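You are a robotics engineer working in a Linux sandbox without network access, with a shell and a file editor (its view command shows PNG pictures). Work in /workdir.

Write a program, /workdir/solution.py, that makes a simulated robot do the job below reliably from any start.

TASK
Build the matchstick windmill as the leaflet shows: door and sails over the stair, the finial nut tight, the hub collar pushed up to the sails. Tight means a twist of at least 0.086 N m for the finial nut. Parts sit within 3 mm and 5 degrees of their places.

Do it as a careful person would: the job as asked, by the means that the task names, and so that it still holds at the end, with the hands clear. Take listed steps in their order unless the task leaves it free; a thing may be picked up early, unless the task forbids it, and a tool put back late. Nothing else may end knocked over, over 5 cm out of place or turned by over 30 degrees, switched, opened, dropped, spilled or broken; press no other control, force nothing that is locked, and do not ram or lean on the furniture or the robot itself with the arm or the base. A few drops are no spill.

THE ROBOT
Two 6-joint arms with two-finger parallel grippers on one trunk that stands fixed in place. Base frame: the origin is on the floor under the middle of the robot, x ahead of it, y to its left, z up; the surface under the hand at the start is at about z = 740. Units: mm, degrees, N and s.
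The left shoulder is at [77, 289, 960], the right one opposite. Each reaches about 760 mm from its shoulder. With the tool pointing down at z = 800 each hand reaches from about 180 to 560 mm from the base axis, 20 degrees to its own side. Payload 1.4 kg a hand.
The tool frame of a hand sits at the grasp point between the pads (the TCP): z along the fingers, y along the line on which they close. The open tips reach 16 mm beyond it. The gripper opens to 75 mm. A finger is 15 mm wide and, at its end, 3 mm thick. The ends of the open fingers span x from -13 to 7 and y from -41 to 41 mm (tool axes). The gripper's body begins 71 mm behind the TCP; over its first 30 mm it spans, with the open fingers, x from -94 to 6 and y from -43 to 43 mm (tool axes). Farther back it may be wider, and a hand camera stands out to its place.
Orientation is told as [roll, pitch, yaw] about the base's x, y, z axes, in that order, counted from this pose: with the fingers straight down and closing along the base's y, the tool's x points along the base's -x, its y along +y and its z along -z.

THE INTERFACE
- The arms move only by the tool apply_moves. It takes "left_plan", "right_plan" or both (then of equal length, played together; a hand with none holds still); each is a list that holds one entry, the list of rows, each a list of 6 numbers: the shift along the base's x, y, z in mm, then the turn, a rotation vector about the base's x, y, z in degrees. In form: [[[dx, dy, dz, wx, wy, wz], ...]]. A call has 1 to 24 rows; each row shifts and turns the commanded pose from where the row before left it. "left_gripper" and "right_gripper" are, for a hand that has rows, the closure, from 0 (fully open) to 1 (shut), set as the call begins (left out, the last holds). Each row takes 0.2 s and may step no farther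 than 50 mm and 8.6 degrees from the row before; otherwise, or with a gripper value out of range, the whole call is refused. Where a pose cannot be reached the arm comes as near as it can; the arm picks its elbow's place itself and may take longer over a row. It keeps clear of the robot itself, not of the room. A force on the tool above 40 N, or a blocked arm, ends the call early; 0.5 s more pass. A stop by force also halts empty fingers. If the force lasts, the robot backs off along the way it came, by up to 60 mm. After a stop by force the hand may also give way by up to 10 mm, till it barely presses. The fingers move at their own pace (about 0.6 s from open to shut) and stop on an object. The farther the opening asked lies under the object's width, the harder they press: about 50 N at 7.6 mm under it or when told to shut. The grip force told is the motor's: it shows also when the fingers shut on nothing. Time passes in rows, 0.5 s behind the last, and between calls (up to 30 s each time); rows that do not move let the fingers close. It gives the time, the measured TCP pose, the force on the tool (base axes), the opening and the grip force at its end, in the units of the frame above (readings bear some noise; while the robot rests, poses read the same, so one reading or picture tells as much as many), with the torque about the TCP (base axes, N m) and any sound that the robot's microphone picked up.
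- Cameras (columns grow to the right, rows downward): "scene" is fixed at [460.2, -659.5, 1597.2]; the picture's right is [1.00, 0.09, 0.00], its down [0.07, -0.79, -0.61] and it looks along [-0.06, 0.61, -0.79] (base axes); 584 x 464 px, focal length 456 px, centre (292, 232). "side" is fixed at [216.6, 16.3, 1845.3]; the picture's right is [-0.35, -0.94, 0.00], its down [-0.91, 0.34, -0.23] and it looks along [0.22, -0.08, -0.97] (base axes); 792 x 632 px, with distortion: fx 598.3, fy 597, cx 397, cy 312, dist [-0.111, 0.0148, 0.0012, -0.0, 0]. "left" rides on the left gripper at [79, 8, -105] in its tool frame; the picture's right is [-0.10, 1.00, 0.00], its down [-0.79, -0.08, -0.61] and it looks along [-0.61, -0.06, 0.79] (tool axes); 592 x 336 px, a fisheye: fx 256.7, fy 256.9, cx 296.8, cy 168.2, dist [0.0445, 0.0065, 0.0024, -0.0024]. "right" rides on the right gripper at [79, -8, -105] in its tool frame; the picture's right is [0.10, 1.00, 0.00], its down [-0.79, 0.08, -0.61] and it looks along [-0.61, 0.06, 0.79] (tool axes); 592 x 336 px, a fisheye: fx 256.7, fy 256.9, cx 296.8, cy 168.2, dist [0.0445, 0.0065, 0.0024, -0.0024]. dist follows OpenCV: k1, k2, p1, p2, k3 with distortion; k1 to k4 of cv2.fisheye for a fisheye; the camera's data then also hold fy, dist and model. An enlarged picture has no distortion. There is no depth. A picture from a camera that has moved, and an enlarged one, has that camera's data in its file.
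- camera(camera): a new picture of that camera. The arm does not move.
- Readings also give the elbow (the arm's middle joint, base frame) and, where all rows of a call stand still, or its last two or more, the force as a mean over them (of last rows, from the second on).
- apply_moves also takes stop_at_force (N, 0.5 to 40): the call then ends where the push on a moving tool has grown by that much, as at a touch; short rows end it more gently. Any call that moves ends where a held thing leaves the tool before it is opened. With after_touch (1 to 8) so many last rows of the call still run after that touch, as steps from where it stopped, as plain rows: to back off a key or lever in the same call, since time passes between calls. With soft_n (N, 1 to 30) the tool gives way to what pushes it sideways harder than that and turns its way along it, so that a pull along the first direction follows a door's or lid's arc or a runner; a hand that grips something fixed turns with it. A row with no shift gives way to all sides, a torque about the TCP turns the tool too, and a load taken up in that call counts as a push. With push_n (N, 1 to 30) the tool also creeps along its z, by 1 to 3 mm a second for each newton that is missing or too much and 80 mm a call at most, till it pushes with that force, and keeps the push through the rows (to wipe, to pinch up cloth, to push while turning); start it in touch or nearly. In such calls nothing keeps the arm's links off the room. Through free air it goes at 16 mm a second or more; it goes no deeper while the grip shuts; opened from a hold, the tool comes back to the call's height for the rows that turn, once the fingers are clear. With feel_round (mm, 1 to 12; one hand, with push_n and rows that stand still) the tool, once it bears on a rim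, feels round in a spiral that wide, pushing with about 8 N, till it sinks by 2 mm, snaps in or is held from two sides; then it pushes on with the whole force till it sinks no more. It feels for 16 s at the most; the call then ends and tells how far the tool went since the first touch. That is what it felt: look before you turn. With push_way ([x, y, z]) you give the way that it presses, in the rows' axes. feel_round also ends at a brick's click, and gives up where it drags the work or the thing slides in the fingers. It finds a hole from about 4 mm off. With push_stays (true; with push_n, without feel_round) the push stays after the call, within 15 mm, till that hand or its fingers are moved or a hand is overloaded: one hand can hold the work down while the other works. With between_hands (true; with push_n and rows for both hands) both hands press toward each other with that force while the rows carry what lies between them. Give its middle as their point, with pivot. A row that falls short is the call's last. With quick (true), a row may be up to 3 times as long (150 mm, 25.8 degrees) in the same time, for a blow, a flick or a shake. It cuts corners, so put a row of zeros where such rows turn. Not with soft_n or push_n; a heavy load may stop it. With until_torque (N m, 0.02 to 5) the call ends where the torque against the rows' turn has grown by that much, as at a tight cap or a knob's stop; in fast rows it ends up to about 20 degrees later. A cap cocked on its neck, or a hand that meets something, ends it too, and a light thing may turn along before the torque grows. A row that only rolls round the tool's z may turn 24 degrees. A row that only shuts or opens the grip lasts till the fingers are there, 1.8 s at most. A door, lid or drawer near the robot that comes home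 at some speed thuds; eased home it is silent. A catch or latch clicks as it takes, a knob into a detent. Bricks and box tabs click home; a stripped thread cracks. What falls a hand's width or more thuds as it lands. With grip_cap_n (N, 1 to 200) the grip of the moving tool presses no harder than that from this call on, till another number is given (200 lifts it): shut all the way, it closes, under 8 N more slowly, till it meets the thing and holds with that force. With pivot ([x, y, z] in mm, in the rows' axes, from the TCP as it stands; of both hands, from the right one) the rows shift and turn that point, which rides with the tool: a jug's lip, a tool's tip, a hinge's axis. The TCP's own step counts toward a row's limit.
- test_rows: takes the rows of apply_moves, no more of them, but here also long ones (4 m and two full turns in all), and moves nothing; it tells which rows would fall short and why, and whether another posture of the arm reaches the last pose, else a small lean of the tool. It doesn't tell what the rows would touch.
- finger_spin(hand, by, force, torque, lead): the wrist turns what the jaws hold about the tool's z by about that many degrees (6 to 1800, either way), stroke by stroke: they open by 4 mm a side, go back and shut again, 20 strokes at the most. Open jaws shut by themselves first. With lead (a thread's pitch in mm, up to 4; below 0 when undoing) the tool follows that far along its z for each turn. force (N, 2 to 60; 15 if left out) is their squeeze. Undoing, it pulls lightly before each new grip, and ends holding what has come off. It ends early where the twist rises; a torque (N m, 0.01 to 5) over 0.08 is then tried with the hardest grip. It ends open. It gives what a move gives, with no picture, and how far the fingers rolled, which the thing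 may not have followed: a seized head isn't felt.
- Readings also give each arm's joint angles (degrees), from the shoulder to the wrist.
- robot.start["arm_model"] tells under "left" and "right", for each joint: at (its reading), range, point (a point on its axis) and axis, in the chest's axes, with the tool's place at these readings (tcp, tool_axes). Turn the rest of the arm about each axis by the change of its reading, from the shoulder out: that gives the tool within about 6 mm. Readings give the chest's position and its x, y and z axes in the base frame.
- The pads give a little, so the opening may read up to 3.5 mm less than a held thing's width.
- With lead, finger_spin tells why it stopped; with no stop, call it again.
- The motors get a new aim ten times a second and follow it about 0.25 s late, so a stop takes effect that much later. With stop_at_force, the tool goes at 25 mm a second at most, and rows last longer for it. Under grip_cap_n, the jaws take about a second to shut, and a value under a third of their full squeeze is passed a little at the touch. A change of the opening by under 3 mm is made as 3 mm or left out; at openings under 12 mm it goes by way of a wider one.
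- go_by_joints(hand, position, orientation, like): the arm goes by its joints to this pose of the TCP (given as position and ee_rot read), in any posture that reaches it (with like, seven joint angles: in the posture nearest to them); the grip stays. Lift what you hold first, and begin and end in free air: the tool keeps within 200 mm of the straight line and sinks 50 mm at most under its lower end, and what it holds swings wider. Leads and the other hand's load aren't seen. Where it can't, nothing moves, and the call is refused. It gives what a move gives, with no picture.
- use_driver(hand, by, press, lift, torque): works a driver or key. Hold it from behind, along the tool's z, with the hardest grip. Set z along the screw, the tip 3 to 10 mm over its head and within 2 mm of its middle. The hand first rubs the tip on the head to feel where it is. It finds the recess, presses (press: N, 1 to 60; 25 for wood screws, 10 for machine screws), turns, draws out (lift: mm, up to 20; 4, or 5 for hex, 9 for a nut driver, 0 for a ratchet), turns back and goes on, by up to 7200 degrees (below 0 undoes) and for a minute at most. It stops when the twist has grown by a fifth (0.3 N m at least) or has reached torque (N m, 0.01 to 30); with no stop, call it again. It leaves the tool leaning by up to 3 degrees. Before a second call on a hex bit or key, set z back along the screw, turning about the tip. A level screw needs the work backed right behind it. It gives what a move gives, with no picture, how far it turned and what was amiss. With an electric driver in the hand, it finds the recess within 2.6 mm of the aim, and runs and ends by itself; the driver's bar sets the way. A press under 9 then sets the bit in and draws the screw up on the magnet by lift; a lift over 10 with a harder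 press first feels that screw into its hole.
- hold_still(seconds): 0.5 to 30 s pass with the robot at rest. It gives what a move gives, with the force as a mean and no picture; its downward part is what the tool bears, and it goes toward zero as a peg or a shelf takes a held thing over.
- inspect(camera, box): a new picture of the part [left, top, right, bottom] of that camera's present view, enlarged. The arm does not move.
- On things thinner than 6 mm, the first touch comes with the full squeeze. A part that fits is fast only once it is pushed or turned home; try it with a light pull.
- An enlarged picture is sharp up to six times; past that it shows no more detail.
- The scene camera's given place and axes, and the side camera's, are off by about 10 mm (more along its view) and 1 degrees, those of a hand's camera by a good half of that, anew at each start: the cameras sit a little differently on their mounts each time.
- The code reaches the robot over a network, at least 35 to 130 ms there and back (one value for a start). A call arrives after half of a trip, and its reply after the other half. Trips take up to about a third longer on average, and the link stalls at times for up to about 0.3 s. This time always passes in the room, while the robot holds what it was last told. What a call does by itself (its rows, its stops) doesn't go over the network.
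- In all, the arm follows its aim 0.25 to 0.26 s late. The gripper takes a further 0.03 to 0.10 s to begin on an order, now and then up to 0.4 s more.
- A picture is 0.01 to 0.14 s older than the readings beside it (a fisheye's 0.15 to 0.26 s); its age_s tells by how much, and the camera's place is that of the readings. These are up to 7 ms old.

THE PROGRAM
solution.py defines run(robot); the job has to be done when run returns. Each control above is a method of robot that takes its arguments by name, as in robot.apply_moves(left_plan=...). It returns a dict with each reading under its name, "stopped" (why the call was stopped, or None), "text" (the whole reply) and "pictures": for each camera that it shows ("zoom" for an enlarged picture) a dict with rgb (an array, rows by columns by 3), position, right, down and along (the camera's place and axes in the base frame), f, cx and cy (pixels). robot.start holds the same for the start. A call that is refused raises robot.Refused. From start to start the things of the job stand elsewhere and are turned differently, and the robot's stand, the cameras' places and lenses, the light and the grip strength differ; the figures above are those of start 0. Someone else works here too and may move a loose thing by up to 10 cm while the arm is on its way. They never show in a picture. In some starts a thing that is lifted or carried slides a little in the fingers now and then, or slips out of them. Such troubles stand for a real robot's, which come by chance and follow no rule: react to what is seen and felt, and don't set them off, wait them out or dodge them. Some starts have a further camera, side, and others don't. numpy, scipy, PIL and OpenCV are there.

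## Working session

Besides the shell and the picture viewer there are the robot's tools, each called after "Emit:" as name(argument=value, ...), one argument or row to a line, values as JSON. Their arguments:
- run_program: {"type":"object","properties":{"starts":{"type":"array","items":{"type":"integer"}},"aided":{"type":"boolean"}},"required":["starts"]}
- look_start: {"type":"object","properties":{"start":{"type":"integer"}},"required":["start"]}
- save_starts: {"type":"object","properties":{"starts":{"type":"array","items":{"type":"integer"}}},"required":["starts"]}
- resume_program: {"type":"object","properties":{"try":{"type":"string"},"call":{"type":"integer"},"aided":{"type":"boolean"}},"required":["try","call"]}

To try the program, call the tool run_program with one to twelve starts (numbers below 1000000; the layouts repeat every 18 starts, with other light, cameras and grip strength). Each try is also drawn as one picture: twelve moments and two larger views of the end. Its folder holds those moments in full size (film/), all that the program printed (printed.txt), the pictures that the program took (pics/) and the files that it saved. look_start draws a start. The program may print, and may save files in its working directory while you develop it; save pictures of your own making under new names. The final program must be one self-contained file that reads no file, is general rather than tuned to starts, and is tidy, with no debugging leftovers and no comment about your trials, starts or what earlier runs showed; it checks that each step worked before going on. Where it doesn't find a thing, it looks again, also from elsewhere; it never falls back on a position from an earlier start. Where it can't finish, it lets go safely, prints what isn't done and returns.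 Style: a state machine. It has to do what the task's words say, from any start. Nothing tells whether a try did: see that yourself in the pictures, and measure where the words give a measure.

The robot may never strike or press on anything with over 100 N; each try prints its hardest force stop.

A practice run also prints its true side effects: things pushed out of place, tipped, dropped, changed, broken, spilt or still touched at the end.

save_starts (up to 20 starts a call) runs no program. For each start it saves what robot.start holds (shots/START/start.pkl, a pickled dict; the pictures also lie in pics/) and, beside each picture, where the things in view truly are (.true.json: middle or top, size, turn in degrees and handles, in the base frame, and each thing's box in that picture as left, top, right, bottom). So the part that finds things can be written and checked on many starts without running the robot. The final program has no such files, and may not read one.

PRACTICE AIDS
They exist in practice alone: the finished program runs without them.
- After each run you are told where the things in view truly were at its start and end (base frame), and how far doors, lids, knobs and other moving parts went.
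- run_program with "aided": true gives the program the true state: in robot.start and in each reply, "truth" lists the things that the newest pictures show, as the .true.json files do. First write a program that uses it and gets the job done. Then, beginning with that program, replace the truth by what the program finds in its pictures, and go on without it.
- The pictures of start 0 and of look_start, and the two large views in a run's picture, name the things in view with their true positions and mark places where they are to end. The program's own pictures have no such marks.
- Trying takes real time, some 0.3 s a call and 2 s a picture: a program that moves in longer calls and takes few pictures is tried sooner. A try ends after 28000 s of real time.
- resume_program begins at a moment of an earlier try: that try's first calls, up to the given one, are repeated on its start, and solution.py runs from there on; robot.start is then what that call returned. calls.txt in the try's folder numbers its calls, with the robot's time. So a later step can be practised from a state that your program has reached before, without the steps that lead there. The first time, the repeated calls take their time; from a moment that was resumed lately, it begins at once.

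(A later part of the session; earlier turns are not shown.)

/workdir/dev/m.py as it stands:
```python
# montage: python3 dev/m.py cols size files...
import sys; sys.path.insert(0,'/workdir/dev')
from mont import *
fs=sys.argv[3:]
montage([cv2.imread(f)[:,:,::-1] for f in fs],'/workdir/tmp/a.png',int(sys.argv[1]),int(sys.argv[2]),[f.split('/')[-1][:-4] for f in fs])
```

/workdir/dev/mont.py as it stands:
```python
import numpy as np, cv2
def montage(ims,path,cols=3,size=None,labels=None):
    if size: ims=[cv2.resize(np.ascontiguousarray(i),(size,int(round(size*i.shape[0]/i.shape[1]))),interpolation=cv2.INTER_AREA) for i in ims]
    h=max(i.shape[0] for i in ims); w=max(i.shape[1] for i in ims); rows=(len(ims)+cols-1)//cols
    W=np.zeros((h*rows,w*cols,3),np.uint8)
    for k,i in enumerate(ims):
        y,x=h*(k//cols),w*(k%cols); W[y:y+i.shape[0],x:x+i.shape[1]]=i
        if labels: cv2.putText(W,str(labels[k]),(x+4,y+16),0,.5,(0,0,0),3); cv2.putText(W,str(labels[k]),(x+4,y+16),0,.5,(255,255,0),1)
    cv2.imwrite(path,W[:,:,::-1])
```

```bash
cd /workdir && cat runs/042_start45/log.txt | cut -c1-190 | grep -v "force" | head -120; ls runs/042_start45/o | head -40
```

```text
664 ACC 4 mean [-0.4  0.5 -1.6] rms [1.  1.  2.2]
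674 ACC 0.01 mean [-0.3  0.3 -0.9] rms [0.7 0.8 1.7]
684 ACC 4 mean [-0.2  0.3 -1.4] rms [0.8 0.9 2.1]
694 ACC 0.01 mean [-0.1  0.1 -0.8] rms [0.9 0.6 2.1]
697  joint own [0.7 0.1 2.1|-0.1 -0.0 0.3] 0.74 par [0.2 0.5 0.5|0.0 0.2 0.0] 0.95 hand [0.6 0.4 1.8|-0.1 -0.0 -0.0] 0.76 1.0 0.9 0.1
697   rel [-4.3 0.2 2.5|0.1 -0.4 0.2]
705  joint own [-0.5 0.2 -0.3|-0.2 0.1 0.1] 0.68 par [0.6 -0.5 -0.0|0.0 -0.1 0.4] 0.93 hand [-0.5 0.3 -0.2|-0.1 0.0 0.0] 0.69 1.0 0.8 0.7
705   rel* [2.3 0.8 -0.4|-0.3 -0.0 -0.3]
708  joint own [-0.5 0.0 -0.4|-0.1 -0.0 0.0] 0.70 par [1.0 -0.3 0.2|0.0 0.8 -0.5] 0.91 hand [-0.5 0.1 -0.4|-0.1 0.1 -0.1] 0.66 1.0 0.8 0.6
708   rel* [6.2 0.9 -0.2|-0.1 -0.6 0.7]
711  joint own [-0.7 0.2 -0.3|-0.2 0.2 0.1] 0.66 par [1.2 -0.2 0.4|0.1 1.7 -0.5] 0.90 hand [-0.7 0.3 -0.3|-0.1 0.1 -0.0] 0.69 1.0 0.8 0.6
711   rel* [8.8 1.0 -0.2|-0.2 -1.4 0.6]
714  joint own [-0.8 0.3 -0.6|-0.2 0.2 0.1] 0.69 par [5.1 -0.9 1.2|0.5 3.4 -0.6] 0.95 hand [-0.7 0.5 -0.4|-0.1 0.1 -0.1] 0.74 1.0 0.9 0.7
714   rel* [10.4 1.0 -0.1|-0.7 -3.4 0.8]
714 TRIAL peck read [ 3.4 -0.2 -0.1] entered 2.3 given 0.8 | push 12.8 1.1 | push 10.2 1.3 | push 8.6 5.3
717  joint own [0.2 0.0 0.4|-0.1 -0.1 0.1] 0.73 par [1.1 -0.3 -0.0|0.2 -0.2 0.0] 0.98 hand [0.1 0.1 0.6|-0.1 -0.1 0.0] 0.74 1.0 0.9 0.5
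717   rel [-5.7 0.9 -2.5|-0.2 0.5 0.2]
722  joint own [-0.3 0.0 -0.6|-0.1 0.1 0.0] 0.70 par [0.6 -0.1 -0.2|-0.2 0.2 0.0] 0.94 hand [-0.2 0.2 -0.9|-0.0 0.1 -0.0] 0.73 1.0 0.8 0.7
722   rel* [1.8 0.8 -0.3|0.2 -0.0 0.0]
725  joint own [-0.0 -0.2 -0.7|-0.2 0.0 0.0] 0.68 par [0.8 -0.6 -0.0|-0.0 0.1 0.5] 0.91 hand [0.2 -0.1 -0.7|-0.1 0.1 0.0] 0.70 1.0 0.8 0.7
725   rel* [3.1 0.6 -0.8|-0.3 -0.3 -0.5]
728  joint own [-0.9 0.1 -1.0|-0.2 0.3 0.0] 0.70 par [0.9 -0.5 0.2|-0.2 0.6 0.5] 0.96 hand [-0.7 0.3 -0.9|-0.1 0.2 -0.0] 0.71 1.0 0.8 0.6
728   rel* [7.1 1.0 -0.3|0.3 -0.3 -0.4]
731  joint own [-1.0 0.1 -1.1|-0.2 0.2 0.1] 0.67 par [0.9 -0.1 0.4|-0.1 1.2 -0.0] 0.94 hand [-1.0 0.3 -1.1|-0.1 0.2 -0.1] 0.68 1.0 0.8 0.7
731   rel* [11.0 0.9 -0.3|0.2 -0.8 -0.1]
734  joint own [-1.0 0.4 -1.2|-0.2 0.3 0.1] 0.64 par [1.1 -0.3 0.5|0.1 1.5 0.5] 0.91 hand [-0.9 0.6 -1.1|-0.1 0.2 -0.0] 0.69 1.0 0.8 0.8
734   rel* [14.2 0.9 -0.4|-0.2 -1.1 -0.3]
734 TRIAL high read [2.8 0.6 0.2] entered 1.8 given 0.7 | down 3.1 1.0 | push 11.9 1.1 | push 8.0 1.0 | push 4.8 1.3
737  joint own [-0.3 0.3 -0.6|-0.1 0.1 0.1] 0.69 par [0.5 -0.5 0.1|0.1 0.1 1.2] 0.97 hand [-0.1 0.5 -0.5|-0.1 0.0 0.0] 0.71 1.0 0.9 0.7
737   rel [-6.2 2.4 -4.2|-0.1 0.5 -1.0]
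740  joint own [-0.6 -0.0 -0.7|-0.1 0.1 0.0] 0.68 par [1.8 -0.1 0.2|-0.3 1.4 -0.2] 0.94 hand [-0.6 0.2 -0.7|0.0 0.1 -0.1] 0.70 1.0 0.9 0.5
740   rel* [1.1 0.5 -0.1|0.3 -1.3 0.0]
743  joint own [-0.0 -0.2 -0.3|-0.2 0.1 0.1] 0.68 par [0.3 -0.5 0.0|-0.2 -0.1 0.3] 0.89 hand [-0.1 -0.0 -0.2|-0.1 -0.0 -0.0] 0.69 1.0 0.8 0.7
743   rel* [3.6 1.0 -0.9|-0.1 0.2 -0.3]
746  joint own [-0.1 -0.5 -0.3|-0.1 0.1 0.1] 0.64 par [0.8 -0.5 0.5|0.0 1.5 -0.3] 0.93 hand [0.0 -0.3 -0.3|-0.0 0.1 -0.2] 0.70 1.0 0.9 0.9
746   rel* [7.6 1.4 -0.6|0.0 -1.3 -0.8]
749  joint own [-0.2 -0.1 -0.5|-0.2 0.2 0.1] 0.62 par [4.5 -1.0 1.0|1.0 3.3 -0.1] 0.94 hand [-0.2 0.1 -0.4|-0.1 0.1 -0.0] 0.68 1.0 0.9 1.0
749   rel* [9.1 1.2 -0.4|-1.4 -3.2 -1.0]
752  joint own [-0.3 -0.1 -0.6|-0.3 0.2 0.0] 0.63 par [4.6 -0.7 1.1|1.4 3.5 -0.3] 0.91 hand [-0.2 0.1 -0.6|-0.2 0.1 -0.0] 0.68 1.0 0.9 1.0
752   rel* [9.1 1.1 -0.4|-1.8 -3.3 -1.0]
752 TRIAL plain read [3.8 0.7 1.6] entered 1.1 given 1.8 | down 3.6 0.6 | push 11.4 1.1 | push 9.9 4.7 | push 9.9 4.8
755  joint own [0.1 -0.0 -0.0|-0.1 -0.1 0.2] 0.63 par [-1.2 -0.6 -0.1|-0.1 -0.1 1.7] 0.94 hand [0.4 0.1 -0.1|-0.1 0.0 0.1] 0.69 1.0 0.9 1.0
755   rel [-3.3 1.3 -1.4|0.1 0.3 -1.5]
760  joint own [-0.6 -0.2 -0.6|-0.1 0.1 -0.1] 0.66 par [1.4 -0.4 -0.1|-0.2 0.0 0.8] 0.91 hand [-0.7 -0.0 -0.5|-0.0 0.1 -0.1] 0.65 1.0 0.8 1.0
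760   rel* [1.1 0.7 -0.4|0.2 0.2 -1.0]
763  joint own [-0.2 -0.8 -0.2|0.0 0.0 0.1] 0.58 par [2.3 -0.6 0.2|-0.0 0.3 1.0] 0.90 hand [-0.3 -0.7 -0.1|-0.1 0.1 -0.1] 0.68 1.0 0.9 1.0
763   rel* [1.4 1.4 -1.2|0.1 -0.4 -0.8]
766  joint own [-0.7 -1.1 -0.0|-0.1 0.2 0.1] 0.57 par [1.7 -0.3 0.1|-0.0 0.1 -0.2] 0.88 hand [-0.4 -0.9 -0.0|-0.2 0.0 -0.1] 0.66 1.0 0.8 1.0
766   rel* [4.7 1.6 -1.1|0.2 0.6 -2.7]
769  joint own [-0.2 -0.2 -0.5|-0.2 0.1 0.0] 0.55 par [3.9 -0.5 1.2|0.6 4.0 0.3] 0.90 hand [-0.2 -0.1 -0.5|-0.2 -0.0 -0.1] 0.70 1.0 0.8 1.0
769   rel* [5.6 1.6 -0.7|-0.6 -3.6 -3.2]
772  joint own [-0.2 -0.8 -0.1|-0.3 -0.1 0.0] 0.58 par [4.3 -0.2 1.3|0.5 3.9 -0.8] 0.89 hand [-0.0 -0.6 -0.3|-0.2 0.0 -0.0] 0.66 1.0 0.8 1.0
772   rel* [5.8 1.3 -0.5|-0.5 -3.6 -2.2]
772 TRIAL peck read [3.1 0.2 0.1] entered 1.1 given 1.5 | down 1.4 2.4 | push 14.3 1.8 | push 13.4 4.1 | push 13.2 4.5
775  joint own [-0.2 -0.0 -0.3|0.1 0.0 0.0] 0.62 par [-0.0 -0.5 -0.0|-0.1 0.0 0.5] 0.97 hand [-0.1 0.2 -0.2|0.0 0.0 -0.1] 0.70 1.0 1.0 0.0
775   rel [-6.4 1.1 -3.0|0.3 0.3 -0.6]
780  joint own [0.4 -0.4 -0.3|0.1 -0.0 0.1] 0.54 par [3.0 0.0 -0.0|-0.1 0.7 -0.3] 0.93 hand [0.1 -0.3 -0.0|-0.0 -0.1 -0.1] 0.68 1.0 0.8 1.0
780   rel* [-0.1 0.6 -0.3|0.3 -0.6 0.4]
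783  joint own [-0.4 -0.6 -0.2|0.1 0.1 0.0] 0.53 par [3.3 -0.1 0.3|-0.0 0.5 -0.4] 0.89 hand [-0.4 -0.5 -0.1|0.0 0.0 -0.1] 0.68 1.0 0.9 1.0
783  joint own [-0.3 -0.8 -0.1|0.1 0.1 0.0] 0.53 par [3.3 -0.2 0.4|-0.1 0.5 -0.4] 0.92 hand [-0.3 -0.6 -0.0|-0.0 0.0 -0.1] 0.68 1.0 0.9 1.0
783   rel* [-0.1 0.9 -1.1|0.3 -0.4 0.5]
783 TRIAL high read [2.7 1.3 0.4] entered -0.1 given 3.0 | down -0.1 3.3
786  joint own [0.0 -0.3 0.3|0.1 0.0 0.2] 0.52 par [1.8 -0.3 -0.1|-0.0 -0.2 0.4] 0.94 hand [-0.0 -0.3 1.0|0.1 -0.2 -0.0] 0.69 1.0 0.9 0.0
786  joint own [0.1 -0.4 0.4|0.1 0.0 0.2] 0.53 par [1.9 -0.4 -0.1|-0.1 -0.2 0.4] 0.94 hand [0.0 -0.3 0.9|0.1 -0.2 -0.0] 0.69 1.0 0.9 0.0
786   rel [-4.4 -1.7 1.2|0.2 0.0 -0.2]
789  joint own [-0.3 0.2 -0.8|-0.0 0.2 0.0] 0.53 par [4.7 0.1 0.8|0.1 2.2 -0.0] 0.95 hand [-0.3 0.4 -1.5|-0.0 0.3 -0.1] 0.65 1.0 0.9 1.0
789   rel* [-0.1 -0.3 0.3|-0.1 -2.2 0.2]
792  joint own [-0.1 0.2 -1.2|0.0 0.3 0.2] 0.50 par [4.7 -0.5 0.8|0.4 1.8 0.1] 0.94 hand [-0.0 0.4 -1.1|-0.1 0.2 -0.1] 0.67 1.0 0.9 0.0
792  joint own [-0.1 0.0 -1.0|-0.0 0.4 0.2] 0.51 par [4.8 -0.7 1.0|0.4 1.8 0.1] 0.94 hand [0.0 0.2 -1.0|-0.1 0.2 -0.1] 0.67 1.0 0.9 0.0
792   rel* [-0.1 0.2 -2.9|-0.5 -1.8 0.0]
792 TRIAL plain read [ 5.5 -0.5  3.1] entered -0.1 given 4.7 | down -0.1 4.9
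795  joint own [-0.9 0.5 -1.4|0.0 0.4 0.2] 0.51 par [-0.0 -0.7 0.3|0.0 0.1 0.1] 0.94 hand [-0.4 0.6 -1.4|-0.0 0.2 0.0] 0.69 1.0 0.8 0.0
795  joint own [-0.9 0.0 -1.1|-0.0 0.3 0.2] 0.54 par [-0.0 -1.2 0.6|-0.1 0.0 0.1] 0.94 hand [-0.3 0.1 -1.2|-0.0 0.2 -0.0] 0.70 1.0 0.8 0.0
795   rel [-5.3 0.1 -2.8|-0.0 0.5 0.2]
800  joint own [0.0 -0.2 -0.5|0.1 0.2 0.1] 0.54 par [2.9 0.4 0.2|0.0 1.9 0.2] 0.93 hand [-0.2 -0.2 0.1|0.0 -0.0 -0.0] 0.69 1.0 0.9 1.0
800   rel* [-0.0 0.5 -1.1|0.1 -1.8 -0.0]
803  joint own [-0.5 -0.1 -0.1|0.0 0.1 0.2] 0.52 par [2.6 0.5 0.3|0.1 1.8 0.1] 0.96 hand [-0.3 -0.1 -0.5|-0.1 0.3 0.1] 0.66 1.0 0.9 1.0
803  joint own [-0.5 -0.1 -0.1|0.0 0.1 0.2] 0.53 par [2.6 0.5 0.3|0.1 1.8 0.1] 0.96 hand [-0.3 -0.1 -0.5|-0.0 0.3 0.0] 0.67 1.0 0.9 1.0
803   rel* [0.0 1.1 -2.1|0.0 -1.5 0.1]
803 TRIAL peck read [3.3 1.  0.7] entered -0.0 given 2.9 | down 0.0 2.7
806  joint own [0.1 0.0 0.1|-0.0 0.0 0.2] 0.56 par [-0.1 0.0 -0.1|0.1 -0.1 0.5] 0.92 hand [0.3 0.1 0.2|-0.0 0.1 -0.0] 0.69 1.0 0.9 0.0
806   rel [-4.2 -0.3 -1.7|0.3 0.3 -0.6]
811  joint own [0.3 -0.1 -0.3|0.0 0.0 0.1] 0.53 par [3.0 0.4 0.2|0.1 1.5 -0.1] 0.94 hand [0.2 -0.0 -0.2|-0.0 0.1 0.0] 0.68 1.0 0.9 1.0
811   rel* [0.1 1.3 0.2|-0.0 -1.7 0.1]
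814  joint own [-0.2 -0.3 -0.4|0.1 0.2 0.1] 0.50 par [3.3 0.3 0.2|0.1 1.6 0.0] 0.95 hand [-0.2 -0.2 -0.2|-0.0 0.1 -0.0] 0.63 1.0 0.9 1.0
814  joint own [-0.1 -0.3 -0.4|0.1 0.2 0.0] 0.51 par [3.4 0.3 0.3|0.1 1.6 0.0] 0.96 hand [-0.1 -0.2 -0.1|-0.0 0.1 -0.0] 0.63 1.0 0.9 1.0
814   rel* [0.1 0.9 -1.7|0.0 -1.6 0.1]
814 TRIAL high read [3.1 1.7 1.4] entered 0.1 given 3.0 | down 0.1 3.4
817  joint own [0.0 0.2 0.2|0.0 0.2 0.3] 0.55 par [0.1 -0.0 -0.1|0.0 -0.0 0.1] 0.94 hand [0.3 0.3 0.3|-0.1 0.0 0.0] 0.68 1.0 0.9 0.0
817   rel [-4.9 0.9 -2.0|0.2 0.4 0.3]
820  joint own [-0.5 0.1 -0.7|0.1 0.1 0.1] 0.47 par [3.7 0.5 0.4|0.0 2.0 -0.0] 0.98 hand [-0.6 0.2 -0.7|-0.0 0.2 0.0] 0.67 1.0 0.8 1.0
820  joint own [-0.5 0.0 -0.6|0.1 0.1 0.1] 0.49 par [3.8 0.5 0.5|0.1 2.0 0.0] 0.98 hand [-0.5 0.1 -0.6|-0.0 0.2 0.0] 0.67 1.0 0.8 1.0
820   rel* [0.0 0.4 1.8|0.1 -2.2 0.1]
823  joint own [-0.3 -0.6 -0.6|0.0 0.3 0.2] 0.46 par [2.2 0.3 0.2|0.0 1.0 -0.1] 0.96 hand [-0.4 -0.5 -0.5|-0.0 0.1 -0.0] 0.67 1.0 0.9 1.0
823  joint own [-0.3 -0.6 -0.5|0.0 0.3 0.1] 0.47 par [2.3 0.2 0.3|0.0 1.0 -0.1] 0.96 hand [-0.3 -0.5 -0.4|-0.0 0.1 -0.0] 0.67 1.0 0.9 1.0
823   rel* [0.1 1.2 -3.5|0.2 -0.7 0.3]
823 TRIAL plain read [4.8 0.7 4. ] entered 0.0 given 3.8 | down 0.1 2.3
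826  joint own [-0.1 0.3 0.0|0.0 0.0 0.2] 0.52 par [0.1 -0.0 0.0|0.0 0.0 -0.1] 0.95 hand [-0.1 0.4 0.0|-0.0 0.1 0.0] 0.70 1.0 0.9 0.0
826  joint own [-0.1 0.3 0.1|0.0 0.0 0.2] 0.54 par [0.1 -0.0 0.0|0.0 0.0 -0.1] 0.95 hand [-0.0 0.4 0.0|-0.0 0.1 0.0] 0.70 1.0 0.9 0.0
826   rel [-4.6 0.4 -1.7|0.1 0.1 0.3]
835  joint own [-0.4 0.2 -1.2|0.1 0.3 0.3] 0.46 par [3.0 0.5 0.2|-0.0 1.7 0.1] 0.96 hand [-0.4 0.2 -1.0|-0.0 0.1 0.2] 0.65 1.0 0.9 1.0
835  joint own [-0.4 0.2 -1.2|0.0 0.4 0.3] 0.45 par [3.0 0.5 0.2|-0.0 1.7 0.1] 0.96 hand [-0.4 0.2 -1.0|-0.0 0.1 0.2] 0.66 1.0 0.9 1.0
835   rel* [0.0 0.8 -0.7|0.2 -1.4 0.3]
838  joint own [-0.5 -0.2 -1.0|0.1 0.4 0.3] 0.43 par [2.9 0.4 0.3|-0.0 1.5 -0.0] 0.96 hand [-0.3 -0.1 -0.9|-0.0 0.2 0.1] 0.68 1.0 0.9 1.0
838  joint own [-0.4 -0.3 -0.9|0.0 0.4 0.3] 0.44 par [2.9 0.3 0.4|-0.0 1.5 0.0] 0.96 hand [-0.3 -0.2 -0.8|-0.0 0.2 0.1] 0.66 1.0 0.9 1.0
838   rel* [-0.0 0.8 -2.0|0.3 -1.1 0.4]
838 TRIAL peck read [3.9 0.9 1.7] entered 0.0 given 3.1 | down -0.0 2.9
841  joint own [0.1 0.1 -0.3|0.0 0.1 0.2] 0.48 par [0.0 0.0 -0.1|-0.1 -0.0 0.2] 0.94 hand [0.0 0.2 -0.0|-0.0 0.0 0.0] 0.71 1.0 0.8 1.0
841  joint own [0.1 0.2 -0.3|0.0 0.1 0.1] 0.49 par [0.0 0.1 -0.2|-0.1 -0.0 0.2] 0.94 hand [0.0 0.2 -0.1|-0.0 0.0 0.0] 0.71 1.0 0.8 1.0
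841  load [0.2 -2.1 0.6|-0.9 -1.1 -2.7] s0.65 c2.3 n5 cam 0.70/7 0.90/265
841  joint own [0.0 -0.1 0.1|-0.0 0.2 0.5] 0.58 par [0.0 0.1 -0.1|-0.1 -0.0 0.2] 0.95 hand [0.1 0.1 -0.0|-0.0 -0.0 0.1] 0.72 1.0 0.8 1.0
841   rel [-2.9 -3.1 0.5|-0.8 -0.9 -2.2]
846  joint own [-0.2 -0.4 -0.6|-0.1 0.3 0.1] 0.58 par [0.6 -0.2 -0.1|0.2 0.5 0.2] 0.90 hand [-0.2 -0.2 -0.6|-0.1 0.1 -0.0] 0.68 1.0 0.8 1.0
846   rel* [1.7 1.9 -1.1|-0.1 0.1 -0.0]
849  joint own [0.0 -0.1 -0.4|-0.1 0.2 0.4] 0.54 par [1.1 -0.8 0.0|0.6 0.4 0.8] 0.90 hand [0.1 0.1 -0.4|-0.1 0.2 0.1] 0.70 1.0 0.9 1.0
849   rel* [3.3 2.0 -1.2|-0.8 -0.4 -0.3]
852  joint own [-0.5 -0.2 -0.1|-0.1 0.1 -0.0] 0.53 par [3.8 -0.1 0.4|0.6 1.4 -1.8] 0.91 hand [-0.3 -0.1 0.1|-0.2 0.1 -0.1] 0.70 1.0 0.9 1.0
852  joint own [-0.4 -0.4 -0.0|-0.1 0.1 0.0] 0.52 par [3.9 -0.2 0.5|0.6 1.4 -1.8] 0.91 hand [-0.2 -0.2 0.2|-0.2 0.1 -0.1] 0.69 1.0 0.9 1.0
852   rel* [4.2 2.3 -1.2|-0.2 -1.0 -2.7]
855  joint own [-0.2 0.4 0.1|-0.2 0.2 0.1] 0.53 par [5.2 0.2 1.2|1.1 5.0 -1.9] 0.90 hand [-0.1 0.5 0.1|-0.2 0.0 0.0] 0.66 1.0 0.9 1.0
0697_joint0_wind.jpg
0697_joint1_wind.jpg
0705_joint0_wind.jpg
0705_joint1_wind.jpg
0708_joint0_wind.jpg
0708_joint1_wind.jpg
0711_joint0_wind.jpg
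0711_joint1_wind.jpg
0714_joint0_wind.jpg
0714_joint1_wind.jpg
0717_joint0_wind.jpg
0717_joint1_wind.jpg
0722_joint0_wind.jpg
0722_joint1_wind.jpg
0725_joint0_wind.jpg
0725_joint1_wind.jpg
0728_joint0_wind.jpg
0728_joint1_wind.jpg
0731_joint0_wind.jpg
0731_joint1_wind.jpg
0734_joint0_wind.jpg
0734_joint1_wind.jpg
0737_joint0_wind.jpg
0737_joint1_wind.jpg
0740_joint0_wind.jpg
0740_joint1_wind.jpg
0743_joint0_wind.jpg
0743_joint1_wind.jpg
0746_joint0_wind.jpg
0746_joint1_wind.jpg
0749_joint0_wind.jpg
0749_joint1_wind.jpg
0752_joint0_wind.jpg
0752_joint1_wind.jpg
0755_joint0_wind.jpg
0755_joint1_wind.jpg
0760_joint0_wind.jpg
0760_joint1_wind.jpg
0763_joint0_wind.jpg
0763_joint1_wind.jpg
```

```bash
cd /workdir && export OMP_NUM_THREADS=1 OPENBLAS_NUM_THREADS=1 && python3 dev/m.py 2 700 runs/042_start45/o/0697_joint0_wind.jpg runs/042_start45/o/0697_joint1_wind.jpg runs/042_start45/o/0826_joint0_wind.jpg runs/042_start45/o/0826_joint1_wind.jpg
```

```text
(no output)
```

View /workdir/tmp/a.png

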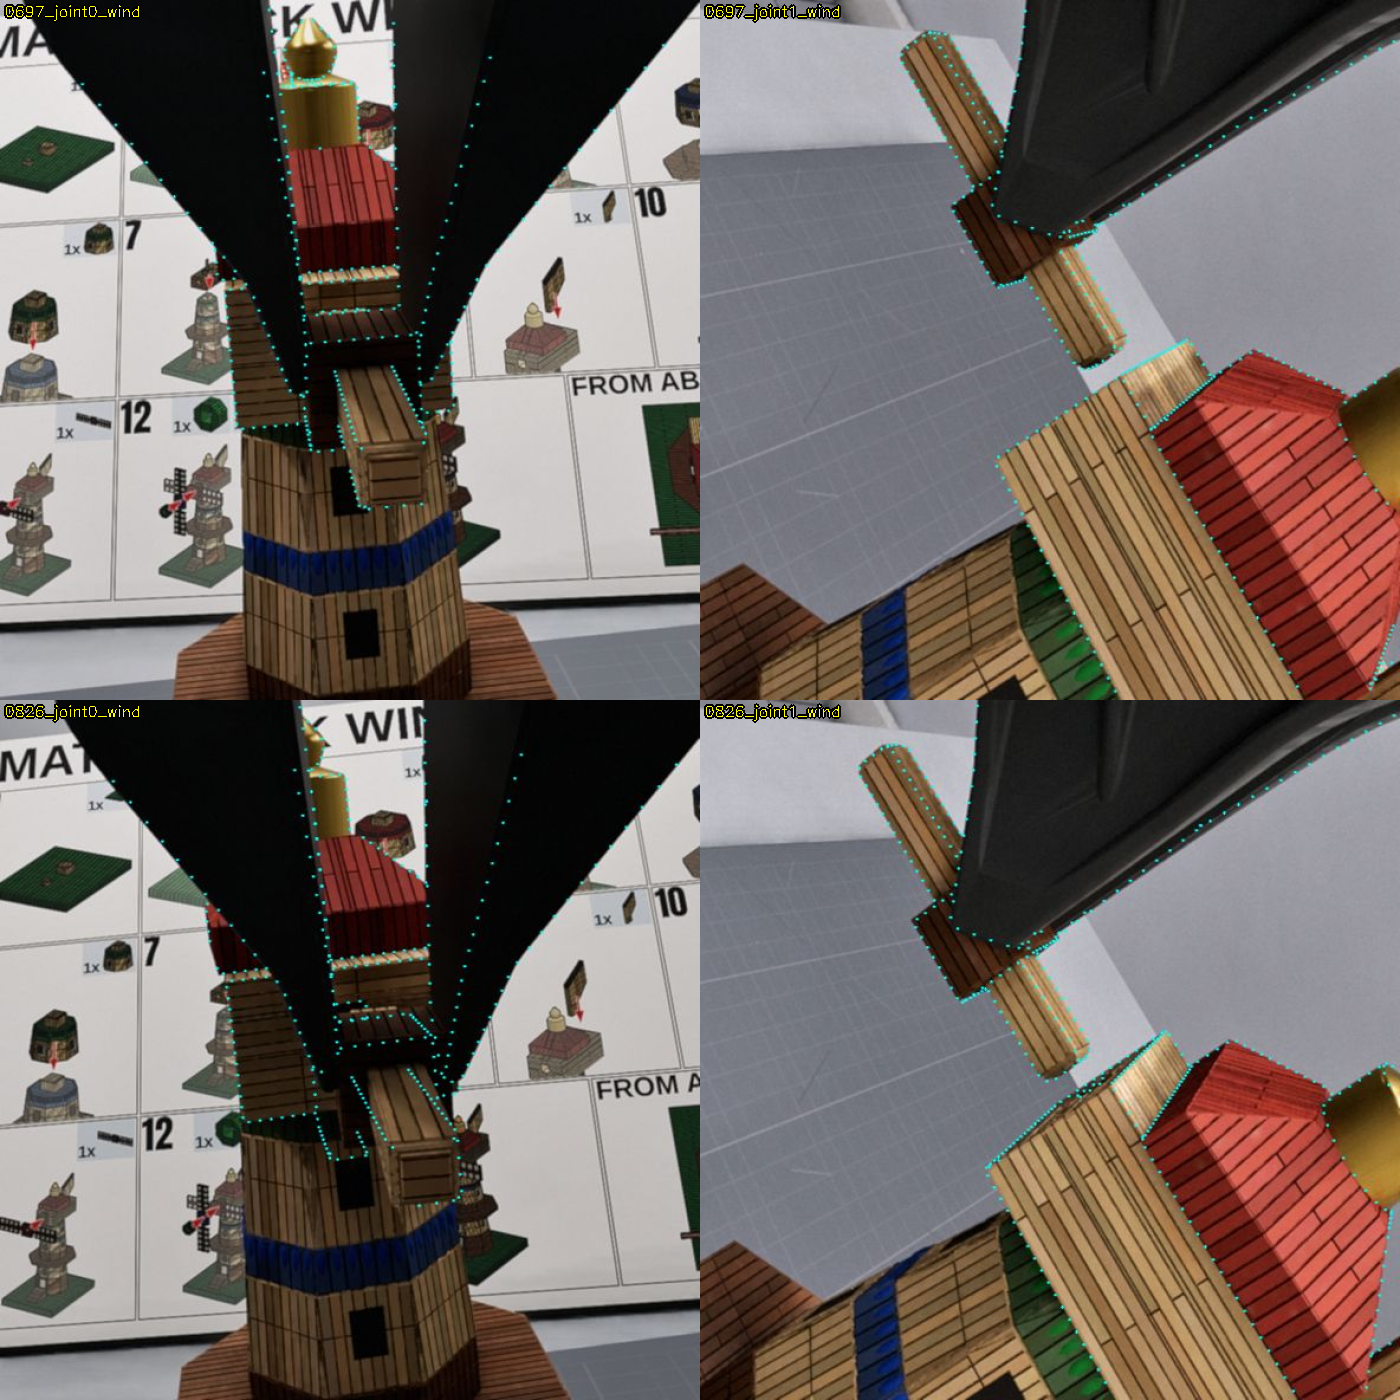

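```bash
cd /workdir && cat src/e_vision.py
```

```text
from d_kit import *

# ----------------------------------------------------------------------------
# Vision: colours, edges, and the fit of shapes to a picture
# ----------------------------------------------------------------------------

# The look of each material from shade to full light, after white balance.
SHADES = {
    WOOD: [(45, 28, 14), (100, 68, 36), (170, 128, 78), (225, 190, 140), (248, 232, 190), (255, 252, 220), (255, 255, 250)],
    BROWN: [(22, 10, 7), (55, 25, 15), (120, 65, 40), (195, 130, 95), (240, 165, 120)],
    RED: [(35, 6, 5), (90, 15, 12), (160, 40, 32), (215, 75, 62), (255, 110, 92)],
    GREEN: [(12, 22, 8), (40, 70, 25), (100, 140, 75), (150, 185, 125), (195, 235, 160)],
    BLUE: [(8, 12, 35), (25, 40, 95), (70, 95, 165), (120, 145, 215), (155, 185, 255)],
    BRASS: [(45, 30, 8), (110, 80, 22), (190, 150, 60), (245, 215, 130), (255, 252, 165)],
    STEEL: [(70, 68, 66), (235, 233, 230)],
    WHITE: [(70, 66, 58), (150, 146, 138), (235, 232, 225), (255, 255, 252)],
    DARK: [(5, 4, 4), (35, 26, 20)],
    BEECH: [(70, 48, 30), (150, 115, 80), (240, 205, 165), (255, 250, 225)],
    RIM: [(30, 22, 15), (75, 55, 38), (130, 105, 85)],
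    MAT: [(35, 36, 39), (95, 97, 105), (165, 168, 182)],
    TABLE: [(70, 70, 71), (250, 250, 252), (255, 255, 255)],
    BLACK: [(5, 5, 5), (55, 55, 56)],
}
# Brightness and two colour differences, weighted by how much they tell.
OPPONENT = np.array([[0.1, 0.1, 0.1], [1.0, -1.0, 0.0], [0.35, 0.35, -0.7]], np.float32).T


def colour_costs():
    """A table, by colour in 64 steps a channel, of how unlike each material it is."""
    level = np.arange(64, dtype=np.float32) * 4 + 1.5
    rgb = np.stack(np.meshgrid(level, level, level, indexing="ij"), -1).reshape(-1, 3)
    seen = rgb @ OPPONENT
    table = np.full((len(rgb), OTHER + 1), 3.0, np.float32)
    for material, shades in SHADES.items():
        knots = np.array(shades, np.float32) @ OPPONENT
        wanted = np.stack([np.interp(seen[:, 0], knots[:, 0], k) for k in knots.T], 1)
        off, strength = seen - wanted, norm(wanted[:, 1:])
        hue = unit(wanted[:, 1:] + 1e-3)
        along = (off[:, 1:] * hue).sum(1)
        across = off[:, 1] * hue[:, 1] - off[:, 2] * hue[:, 0]
        noise = 2.5 + 0.04 * seen[:, 0]
        square = ((off[:, 0] / 3) ** 2 + (along / (noise + 0.2 * strength)) ** 2
                  + (across / (noise + 0.05 * strength)) ** 2)
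        table[:, material] = 2 * np.log1p(square / 3)
    return table


COSTS = colour_costs()


def costs_of(rgb):
    index = np.clip(rgb, 0, 255).astype(np.int32) >> 2
    return COSTS[(index[..., 0] << 12) + (index[..., 1] << 6) + index[..., 2]]


def sample(image, uv):
    """Values of an image at pixel positions of any shape."""
    flat = uv.reshape(len(uv), -1, 2).astype(np.float32)
    values = cv2.remap(image, flat, None, cv2.INTER_LINEAR, borderMode=cv2.BORDER_REPLICATE)
    return values.reshape(uv.shape[:-1] + image.shape[2:])


class View:
    """A picture without distortion, and the best known pose of its camera."""

    def __init__(self, picture, tool, mount, target, gain, screens):
        self.pose, self.mount, self.target, self.screens = tool @ mount, mount, target, screens
        self.f = picture["f"]
        self.middle = np.array([picture["cx"], picture["cy"]]) - 0.5
        glare = np.clip((picture["rgb"] - np.float32(235)) / 15, 0, 1)
        gain = np.maximum(np.float32(gain), glare + np.float32(gain) * (1 - glare))
        self.rgb = np.clip(picture["rgb"] * gain + 0.5, 0, 255).astype(np.uint8)
        self.size = np.array(self.rgb.shape[1::-1])
        self.closed, self.lines, self.doubt, self.on = {}, None, spread(0.01, 0.003), None

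    @property
    def tool(self):
        return self.pose @ inv(self.mount)

    def local(self, points):
        return (points - self.pose[:3, 3]) @ self.pose[:3, :3]

    def project(self, points):
        local = self.local(points)
        return local[..., :2] / np.maximum(local[..., 2:], 1e-3) * self.f + self.middle

    def rays(self, uv):
        local = np.concatenate([(uv - self.middle) / self.f, np.ones(uv.shape[:-1] + (1,))], -1)
        return unit(local @ self.pose[:3, :3].T)

    def on_plane(self, uv, height):
        return meet_level(self.pose[:3, 3], self.rays(uv), height)

    def shows(self, uv, border=2):
        return ((uv > border) & (uv < self.size - 1 - border)).all(-1)

    def plain(self, point):
        """The picture with the dark joints between the matchsticks near a point filled in."""
        width = int(np.clip(round(0.2 * self.f / max(self.local(point)[2], 50)), 0, 2)) * 2 + 1
        if width not in self.closed:
            kernel = cv2.getStructuringElement(cv2.MORPH_ELLIPSE, (width, width))
            smooth = cv2.GaussianBlur(self.rgb, (0, 0), 0.6)
            self.closed[width] = cv2.morphologyEx(smooth, cv2.MORPH_CLOSE, kernel)
        return self.closed[width]

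    def ridges(self):
        """How much brighter than its surroundings each pixel of the mat is."""
        if self.lines is None:
            soft = cv2.GaussianBlur(np.float32(self.rgb), (0, 0), 1.0)
            grey, broad = soft.mean(2), cv2.GaussianBlur(soft.mean(2), (0, 0), 2.5)
            mat = cv2.erode((costs_of(soft)[..., MAT] < 2.5).astype(np.uint8), np.ones((7, 7)))
            self.lines = np.clip((grey - broad) / (broad + 10), -0.04, 0.04) * mat
        return self.lines

    def covered(self, bodies):
        """Which pixels show some bodies."""
        mask = np.zeros(self.rgb.shape[:2], np.uint8)
        for body in bodies:
            for corners, _ in body.shape.solids:
                points = apply(body.pose, corners)
                ahead = self.local(points)[:, 2] - 10
                front, back = (a.ravel() for a in np.meshgrid(np.flatnonzero(ahead > 0), np.flatnonzero(ahead <= 0)))
                cut = points[front] + (points[back] - points[front]) * (ahead[front] / (ahead[front] - ahead[back]))[:, None]
                if (ahead > 0).any():
                    uv = self.project(np.vstack([points[ahead > 0], cut]))
                    cv2.fillConvexPoly(mask, cv2.convexHull(uv.round().astype(np.int32)), 1)
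        return mask > 0

    def cast(self, uv, bodies):
        return cast(self.pose[:3, 3], self.rays(uv), bodies)


class Edges:
    """The points of some bodies' edges that a view should show, and what lies on either side."""

    def __init__(self, view, bodies, others=()):
        eye = view.pose[:3, 3]
        points, steps, index = [], [], []
        for body in bodies:
            shape = body.shape
            facing = shape.normals @ apply(inv(body.pose), eye) + shape.offsets > 0
            one, two = shape.sides.T
            sharp = (shape.normals[one] * shape.normals[two]).sum(1) < 0.6
            keep = np.flatnonzero((facing[one] != facing[two]) | (facing[one] & sharp))
            points.append(apply(body.pose, shape.edge_points[keep]))
            steps.append(shape.edge_steps[keep] @ body.pose[:3, :3].T)
            index.append(keep)
        points, steps, index = np.vstack(points), np.vstack(steps), np.concatenate(index)
        uv = view.project(points)
        along = view.project(points + steps / 2) - view.project(points - steps / 2)
        scale = view.f / np.maximum(view.local(points)[:, 2], 1e-3)
        keep = view.shows(uv, 4) & (norm(along) > 0.25 * scale * norm(steps))
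        points, uv, along, scale, index = (a[keep] for a in (points, uv, along, scale, index))
        across = unit(along)[:, ::-1] * [1, -1]
        side = across * np.maximum(0.45 * scale, 1.2)[:, None]
        hits = view.cast(np.vstack([uv, uv - side, uv + side]), list(bodies) + list(others))
        depth, material, normal, number = (np.split(a, 3) for a in hits)
        reach = norm(points - eye)
        own = [(number[k] >= 0) & (number[k] < len(bodies)) for k in (1, 2)]
        hidden = [(depth[k] < reach - 1.5) & ~own[k - 1] for k in (1, 2)]
        rise = normal[1][:, 2] - normal[2][:, 2]
        keep = ((depth[0] > reach - 0.6) & ~hidden[0] & ~hidden[1] & (own[0] | own[1])
                & ((material[1] != material[2]) | (np.abs(rise) > 0.5)))
        self.points, self.along, self.across = points[keep], along[keep], across[keep]
        self.scale, self.rise, self.index = scale[keep], rise[keep], index[keep]
        self.materials = material[1][keep], material[2][keep]
        self.own = own[0][keep], own[1][keep]

    def find(self, view, points, reach):
        """Where the picture shows these edges within reach mm: offsets in pixels, and weights."""
        count, rows = 12, np.arange(len(points))
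        step = np.maximum(reach * self.scale / 8, 0.6)
        offsets = np.arange(-count, count + 1)
        line = view.project(points)[:, None] + (offsets * step[:, None])[..., None] * self.across[:, None]
        taps = np.array([-0.4, -0.2, 0, 0.2, 0.4])[:, None] * self.along[:, None, None]
        rgb = sample(view.plain(points.mean(0)), line[:, :, None] + taps).mean(2)

        costs = costs_of(rgb)
        sides = [costs[rows, :, material] for material in self.materials]
        for k in (0, 1):
            rest = costs.copy()
            rest[rows, :, self.materials[1 - k]] = np.inf
            sides[k] = np.where(self.own[k][:, None], sides[k], np.minimum(sides[k], rest.min(2) + 1))
        same = (self.materials[0] == self.materials[1])[:, None]
        lead = np.cumsum(np.c_[0 * step, np.tanh((sides[1] - sides[0]) / 2)], 1)
        inner = np.arange(4, 2 * count - 3)
        colour = (lead[:, inner] - lead[:, inner - 4] - lead[:, inner + 5] + lead[:, inner + 1]) / 8

        seen = rgb @ OPPONENT * np.float32([3.0, 1.3, 1.3])
        change = (seen[:, inner + 1] - seen[:, inner - 1]
                  + 0.5 * (seen[:, inner + 2] - seen[:, inner - 2]))
        strength = norm(change) / (14 + 0.12 * seen[:, inner, 0])
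        shading = np.tanh(-change[..., 0] * np.sign(self.rise)[:, None] / 40)
        fitting = np.exp(-np.minimum(sides[0], sides[1])[:, inner] / 6)
        evidence = np.log1p(strength) + np.where(same, shading * fitting - 0.6, 1.5 * colour)
        score = evidence - 0.6 * (offsets[inner] / 8) ** 2
        best = np.clip(score.argmax(1), 1, len(inner) - 2)
        low, mid, high = (evidence[rows, best + k] for k in (-1, 0, 1))
        fine = np.clip(0.5 * (high - low) / np.maximum(2 * mid - low - high, 1e-3), -0.7, 0.7)
        return (offsets[inner][best] + fine) * step, np.clip(mid - 0.5, 0, 1.5) / 1.5

    def slopes(self, view, points):
        """By how many pixels each edge moves across itself for a shift of its point."""
        local = view.local(points)
        depthwise = -(self.across * local[:, :2]).sum(1) / local[:, 2]
        return np.c_[self.across, depthwise] * (view.f / local[:, 2:]) @ view.pose[:3, :3].T


NO_ROWS = np.zeros((0, 6)), np.zeros(0), np.zeros(0), np.zeros(0)


def edge_rows(view, bodies, others, reach, origin):
    """How edges move for a motion of bodies about origin, how far off they are, and their weights."""
    edges = Edges(view, bodies, others) if bodies else None
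    if not edges or len(edges.points) < 3:
        return NO_ROWS
    offsets, clear = edges.find(view, edges.points, reach)
    across = edges.slopes(view, edges.points) / edges.scale[:, None]
    return (np.c_[across, np.cross(edges.points - origin, across)], offsets / edges.scale, clear,
            np.hypot(0.2, 0.5 / edges.scale))


class Grid:
    """The pieces of the mat's lines that a view shows: one every 10 mm, each fifth one stronger."""

    PIECES = np.array([(axis, k % 5 == 0, *np.roll([way * (BOARD_SIZE[axis] / 2 - 10 * k), b], axis), 0)
                       for axis, way in ((0, -1), (1, 1)) for k in range(1, int(BOARD_SIZE[axis] / 10))
                       for b in np.arange(20, BOARD_SIZE[1 - axis] - 19, 20) - BOARD_SIZE[1 - axis] / 2])

    def __init__(self, view, board, others):
        points = apply(board.pose, self.PIECES[:, 2:])
        sight = points - view.pose[:3, 3]
        keep = np.flatnonzero(view.shows(view.project(points), 8) & (view.local(points)[:, 2] > 40)
                              & (sight[:, 2] < -0.3 * norm(sight)))
        keep = keep[view.cast(view.project(points[keep]), others)[3] < 0]
        keep = keep[np.argsort(norm(sight[keep]) * (1 - 0.4 * self.PIECES[keep, 1]))[:500]]
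        self.axis, self.strong = self.PIECES[keep, 0].astype(int), self.PIECES[keep, 1] > 0
        self.points, self.across = points[keep], board.pose[:3, :3].T[self.axis]
        self.pixel = view.local(self.points)[:, 2] / view.f
        rise = (sight[keep] * self.across).sum(1) / sight[keep, 2]
        self.slant = self.across - Z * rise[:, None]

    def profiles(self, view, offsets):
        lines = self.points[:, None] + offsets[..., None] * self.across[:, None]
        along = np.linspace(-9, 9, 16)[:, None] * np.cross(Z, self.across)[:, None, None]
        return sample(view.ridges(), view.project(lines[:, :, None] + along)).mean(2)

    def slopes(self, origin):
        return np.c_[unit(self.slant), np.cross(self.points - origin, unit(self.slant))]

    def lock(self, view, doubt):
        """The camera's motion, likely under its covariance, that brings most lines onto the picture's."""
        offsets, slopes = np.linspace(-16, 16, 81), self.slopes(view.pose[:3, 3]) * norm(self.slant)[:, None]
        profiles = np.clip(self.profiles(view, offsets), 0, 0.02) * (1 + self.strong)[:, None]
        profiles = cv2.GaussianBlur(profiles.astype(np.float32), (9, 1), 1.3)
        random, root = np.random.default_rng(0), np.linalg.cholesky(doubt)
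        tries, rows = random.normal(size=(3000, 6)) * 1.5, np.arange(len(slopes)) * len(offsets)
        for width in (0.6, 0.4, 0.25, 0.15, 0):
            index = np.clip(tries @ (slopes @ root).T / 0.4 + 40.5, 0, 80).astype(np.int32)
            score = profiles.ravel()[index + rows].mean(1) / (profiles.mean() + 1e-9)
            best = tries[np.argsort(0.01 * (tries ** 2).sum(1) - score)[:40]]
            tries = np.vstack([best, np.repeat(best, 15, 0) + random.normal(size=(600, 6)) * width])
        return root @ best[0]

    def rows(self, view, reach):
        """As edge_rows, for a motion of the mat about the camera."""
        if not len(self.points):
            return NO_ROWS
        step = np.maximum(0.5 * self.pixel * norm(self.slant), reach / 8)
        profile = self.profiles(view, np.arange(-8, 9) * step[:, None])
        best, rows = profile[:, 1:-1].argmax(1) + 1, np.arange(len(step))
        low, mid, high = (profile[rows, best + k] for k in (-1, 0, 1))
        fine = np.clip(0.5 * (high - low) / np.maximum(2 * mid - low - high, 1e-6), -0.7, 0.7)
        return (self.slopes(view.pose[:3, 3]), (best - 8 + fine) * step / norm(self.slant),
                4 * np.clip(mid / 0.006 - 0.25, 0, 1), np.hypot(0.08, 0.35 * self.pixel))


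def robust_step(rows, reach, stiffness, pull):
    """The motion that best explains the rows under a prior, what they tell, and the share that agrees."""
    slopes, misses, clear, noise = (np.concatenate(a) for a in zip(*rows))
    step, weights = np.linalg.solve(stiffness, pull), 0 * clear
    step *= min(1, 0.2 * reach / max(np.abs(slopes @ step).max(initial=0), 1e-9))
    for narrowing in (0.8, 0.5, 0.3, 0.25, 0.25):
        width = np.maximum(narrowing * reach, noise)
        weights = clear / (1 + ((misses - slopes @ step) / width) ** 2) ** 2 / (2 * width) ** 2
        told = slopes.T @ (slopes * weights[:, None])
        step = np.linalg.solve(told + stiffness, slopes.T @ (weights * misses) + pull)
    agreeing = (clear > 0.25) & (np.abs(misses - slopes @ step) < 2 * noise)
    return step, told, agreeing


def narrowing_reaches(first):
    """Search distances from the first down to 1 mm."""
    count = int(np.ceil(np.log(max(first, 1.5)) / np.log(1.5))) + 1
    return np.r_[np.geomspace(max(first, 1.5), 1, count), 1]


class Fit:
    """The outcome of fitting: a pose, its covariance, and the share and number of edges that agree."""

    def __init__(self, at, doubt, agreeing):
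        self.pose, self.doubt = at, doubt
        self.count, self.expected = agreeing.sum(), len(agreeing)
        self.share = self.count / max(self.expected, 1)


class Guess(Body):
    """A body that is expected at a pose, within a doubt, and that moves with the thing that it is on."""

    def __init__(self, shape, at, doubt, on=None):
        super().__init__(shape, at)
        self.doubt, self.on = doubt, on


def joint_stiffness(things):
    """The inverse of the covariance of all the poses of some guesses and views."""
    own = np.eye(6 * len(things)).reshape(len(things), 6, len(things), 6)
    for k, thing in enumerate(things):
        if thing.on:
            own[k, :, things.index(thing.on)] = -carrying(thing.pose[:3, 3] - thing.on.pose[:3, 3])
    own = own.reshape(6 * len(things), -1)
    return own.T @ block_diag(*(np.linalg.inv(thing.doubt) for thing in things)) @ own


def fit_together(bodies, views, others, reach, starts=()):
    """Moves some guesses and the views' cameras until the edges are where the pictures show them."""
    things, shapes = bodies + views, [body.shape for body in bodies]
    expected, stiffness = [thing.pose for thing in things], joint_stiffness(things)
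    screens = [list(others) + [screen for screen in view.screens if screen.shape not in shapes] for view in views]
    for body, start in zip(bodies, starts):
        body.pose = start
    for reach in narrowing_reaches(reach):
        rows = []
        for (b, body), (v, view) in itertools.product(enumerate(bodies), enumerate(views)):
            rest = [other for other in bodies if other is not body] + screens[v]
            own, *measured = edge_rows(view, [body], rest, reach, body.pose[:3, 3])
            slopes = np.zeros((len(own), len(things), 6))
            slopes[:, b], slopes[:, len(bodies) + v] = own, -own @ carrying(body.pose[:3, 3] - view.pose[:3, 3])
            rows.append((slopes.reshape(len(own), 6 * len(things)), *measured))
        pull = stiffness @ np.concatenate([gap(thing.pose, at) for thing, at in zip(things, expected)])
        step, told, agreeing = robust_step(rows, reach, stiffness, pull)
        for thing, own in zip(things, step.reshape(-1, 6)):
            thing.pose = moved(thing.pose, own)
    doubt = np.linalg.inv(told + stiffness)
    counts = np.cumsum([len(row[0]) for row in rows])[len(views) - 1::len(views)]
    return [Fit(body.pose, doubt[6 * b:6 * b + 6, 6 * b:6 * b + 6], own)
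            for b, (body, own) in enumerate(zip(bodies, np.split(agreeing, counts)))]


def fit_shape(shape, expected, doubt, views, others, reach, start=None):
    """Fits one shape and leaves the cameras as they are."""
    views = [copy.copy(view) for view in views]
    return fit_together([Guess(shape, expected, doubt)], views, others, reach, [] if start is None else [start])[0]


def fit_camera(view, doubt, board, anchors, others, reach):
    """Moves a view's camera to where some known bodies and the mat, if one is given, are seen in their places."""
    expected, stiffness, grid = view.pose, np.linalg.inv(doubt), None
    others = list(others) + view.screens
    for reach in narrowing_reaches(reach):
        if board and reach < 3 and grid is None:
            grid = Grid(view, board, anchors + others)
            if len(grid.points) > 30:
                view.pose = moved(view.pose, -grid.lock(view, doubt))
        if grid is None:
            rows = [edge_rows(view, [board] * bool(board) + anchors, others, reach, view.pose[:3, 3])]
        else:
            rows = [edge_rows(view, anchors, [board] + others, reach, view.pose[:3, 3]),
                    grid.rows(view, reach)]
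        step, told, agreeing = robust_step(rows, reach, stiffness, stiffness @ gap(expected, view.pose))
        view.pose, doubt = moved(view.pose, -step), np.linalg.inv(told / 10 + stiffness)
    return Fit(view.pose, np.linalg.inv(told + stiffness / 25), agreeing)
```

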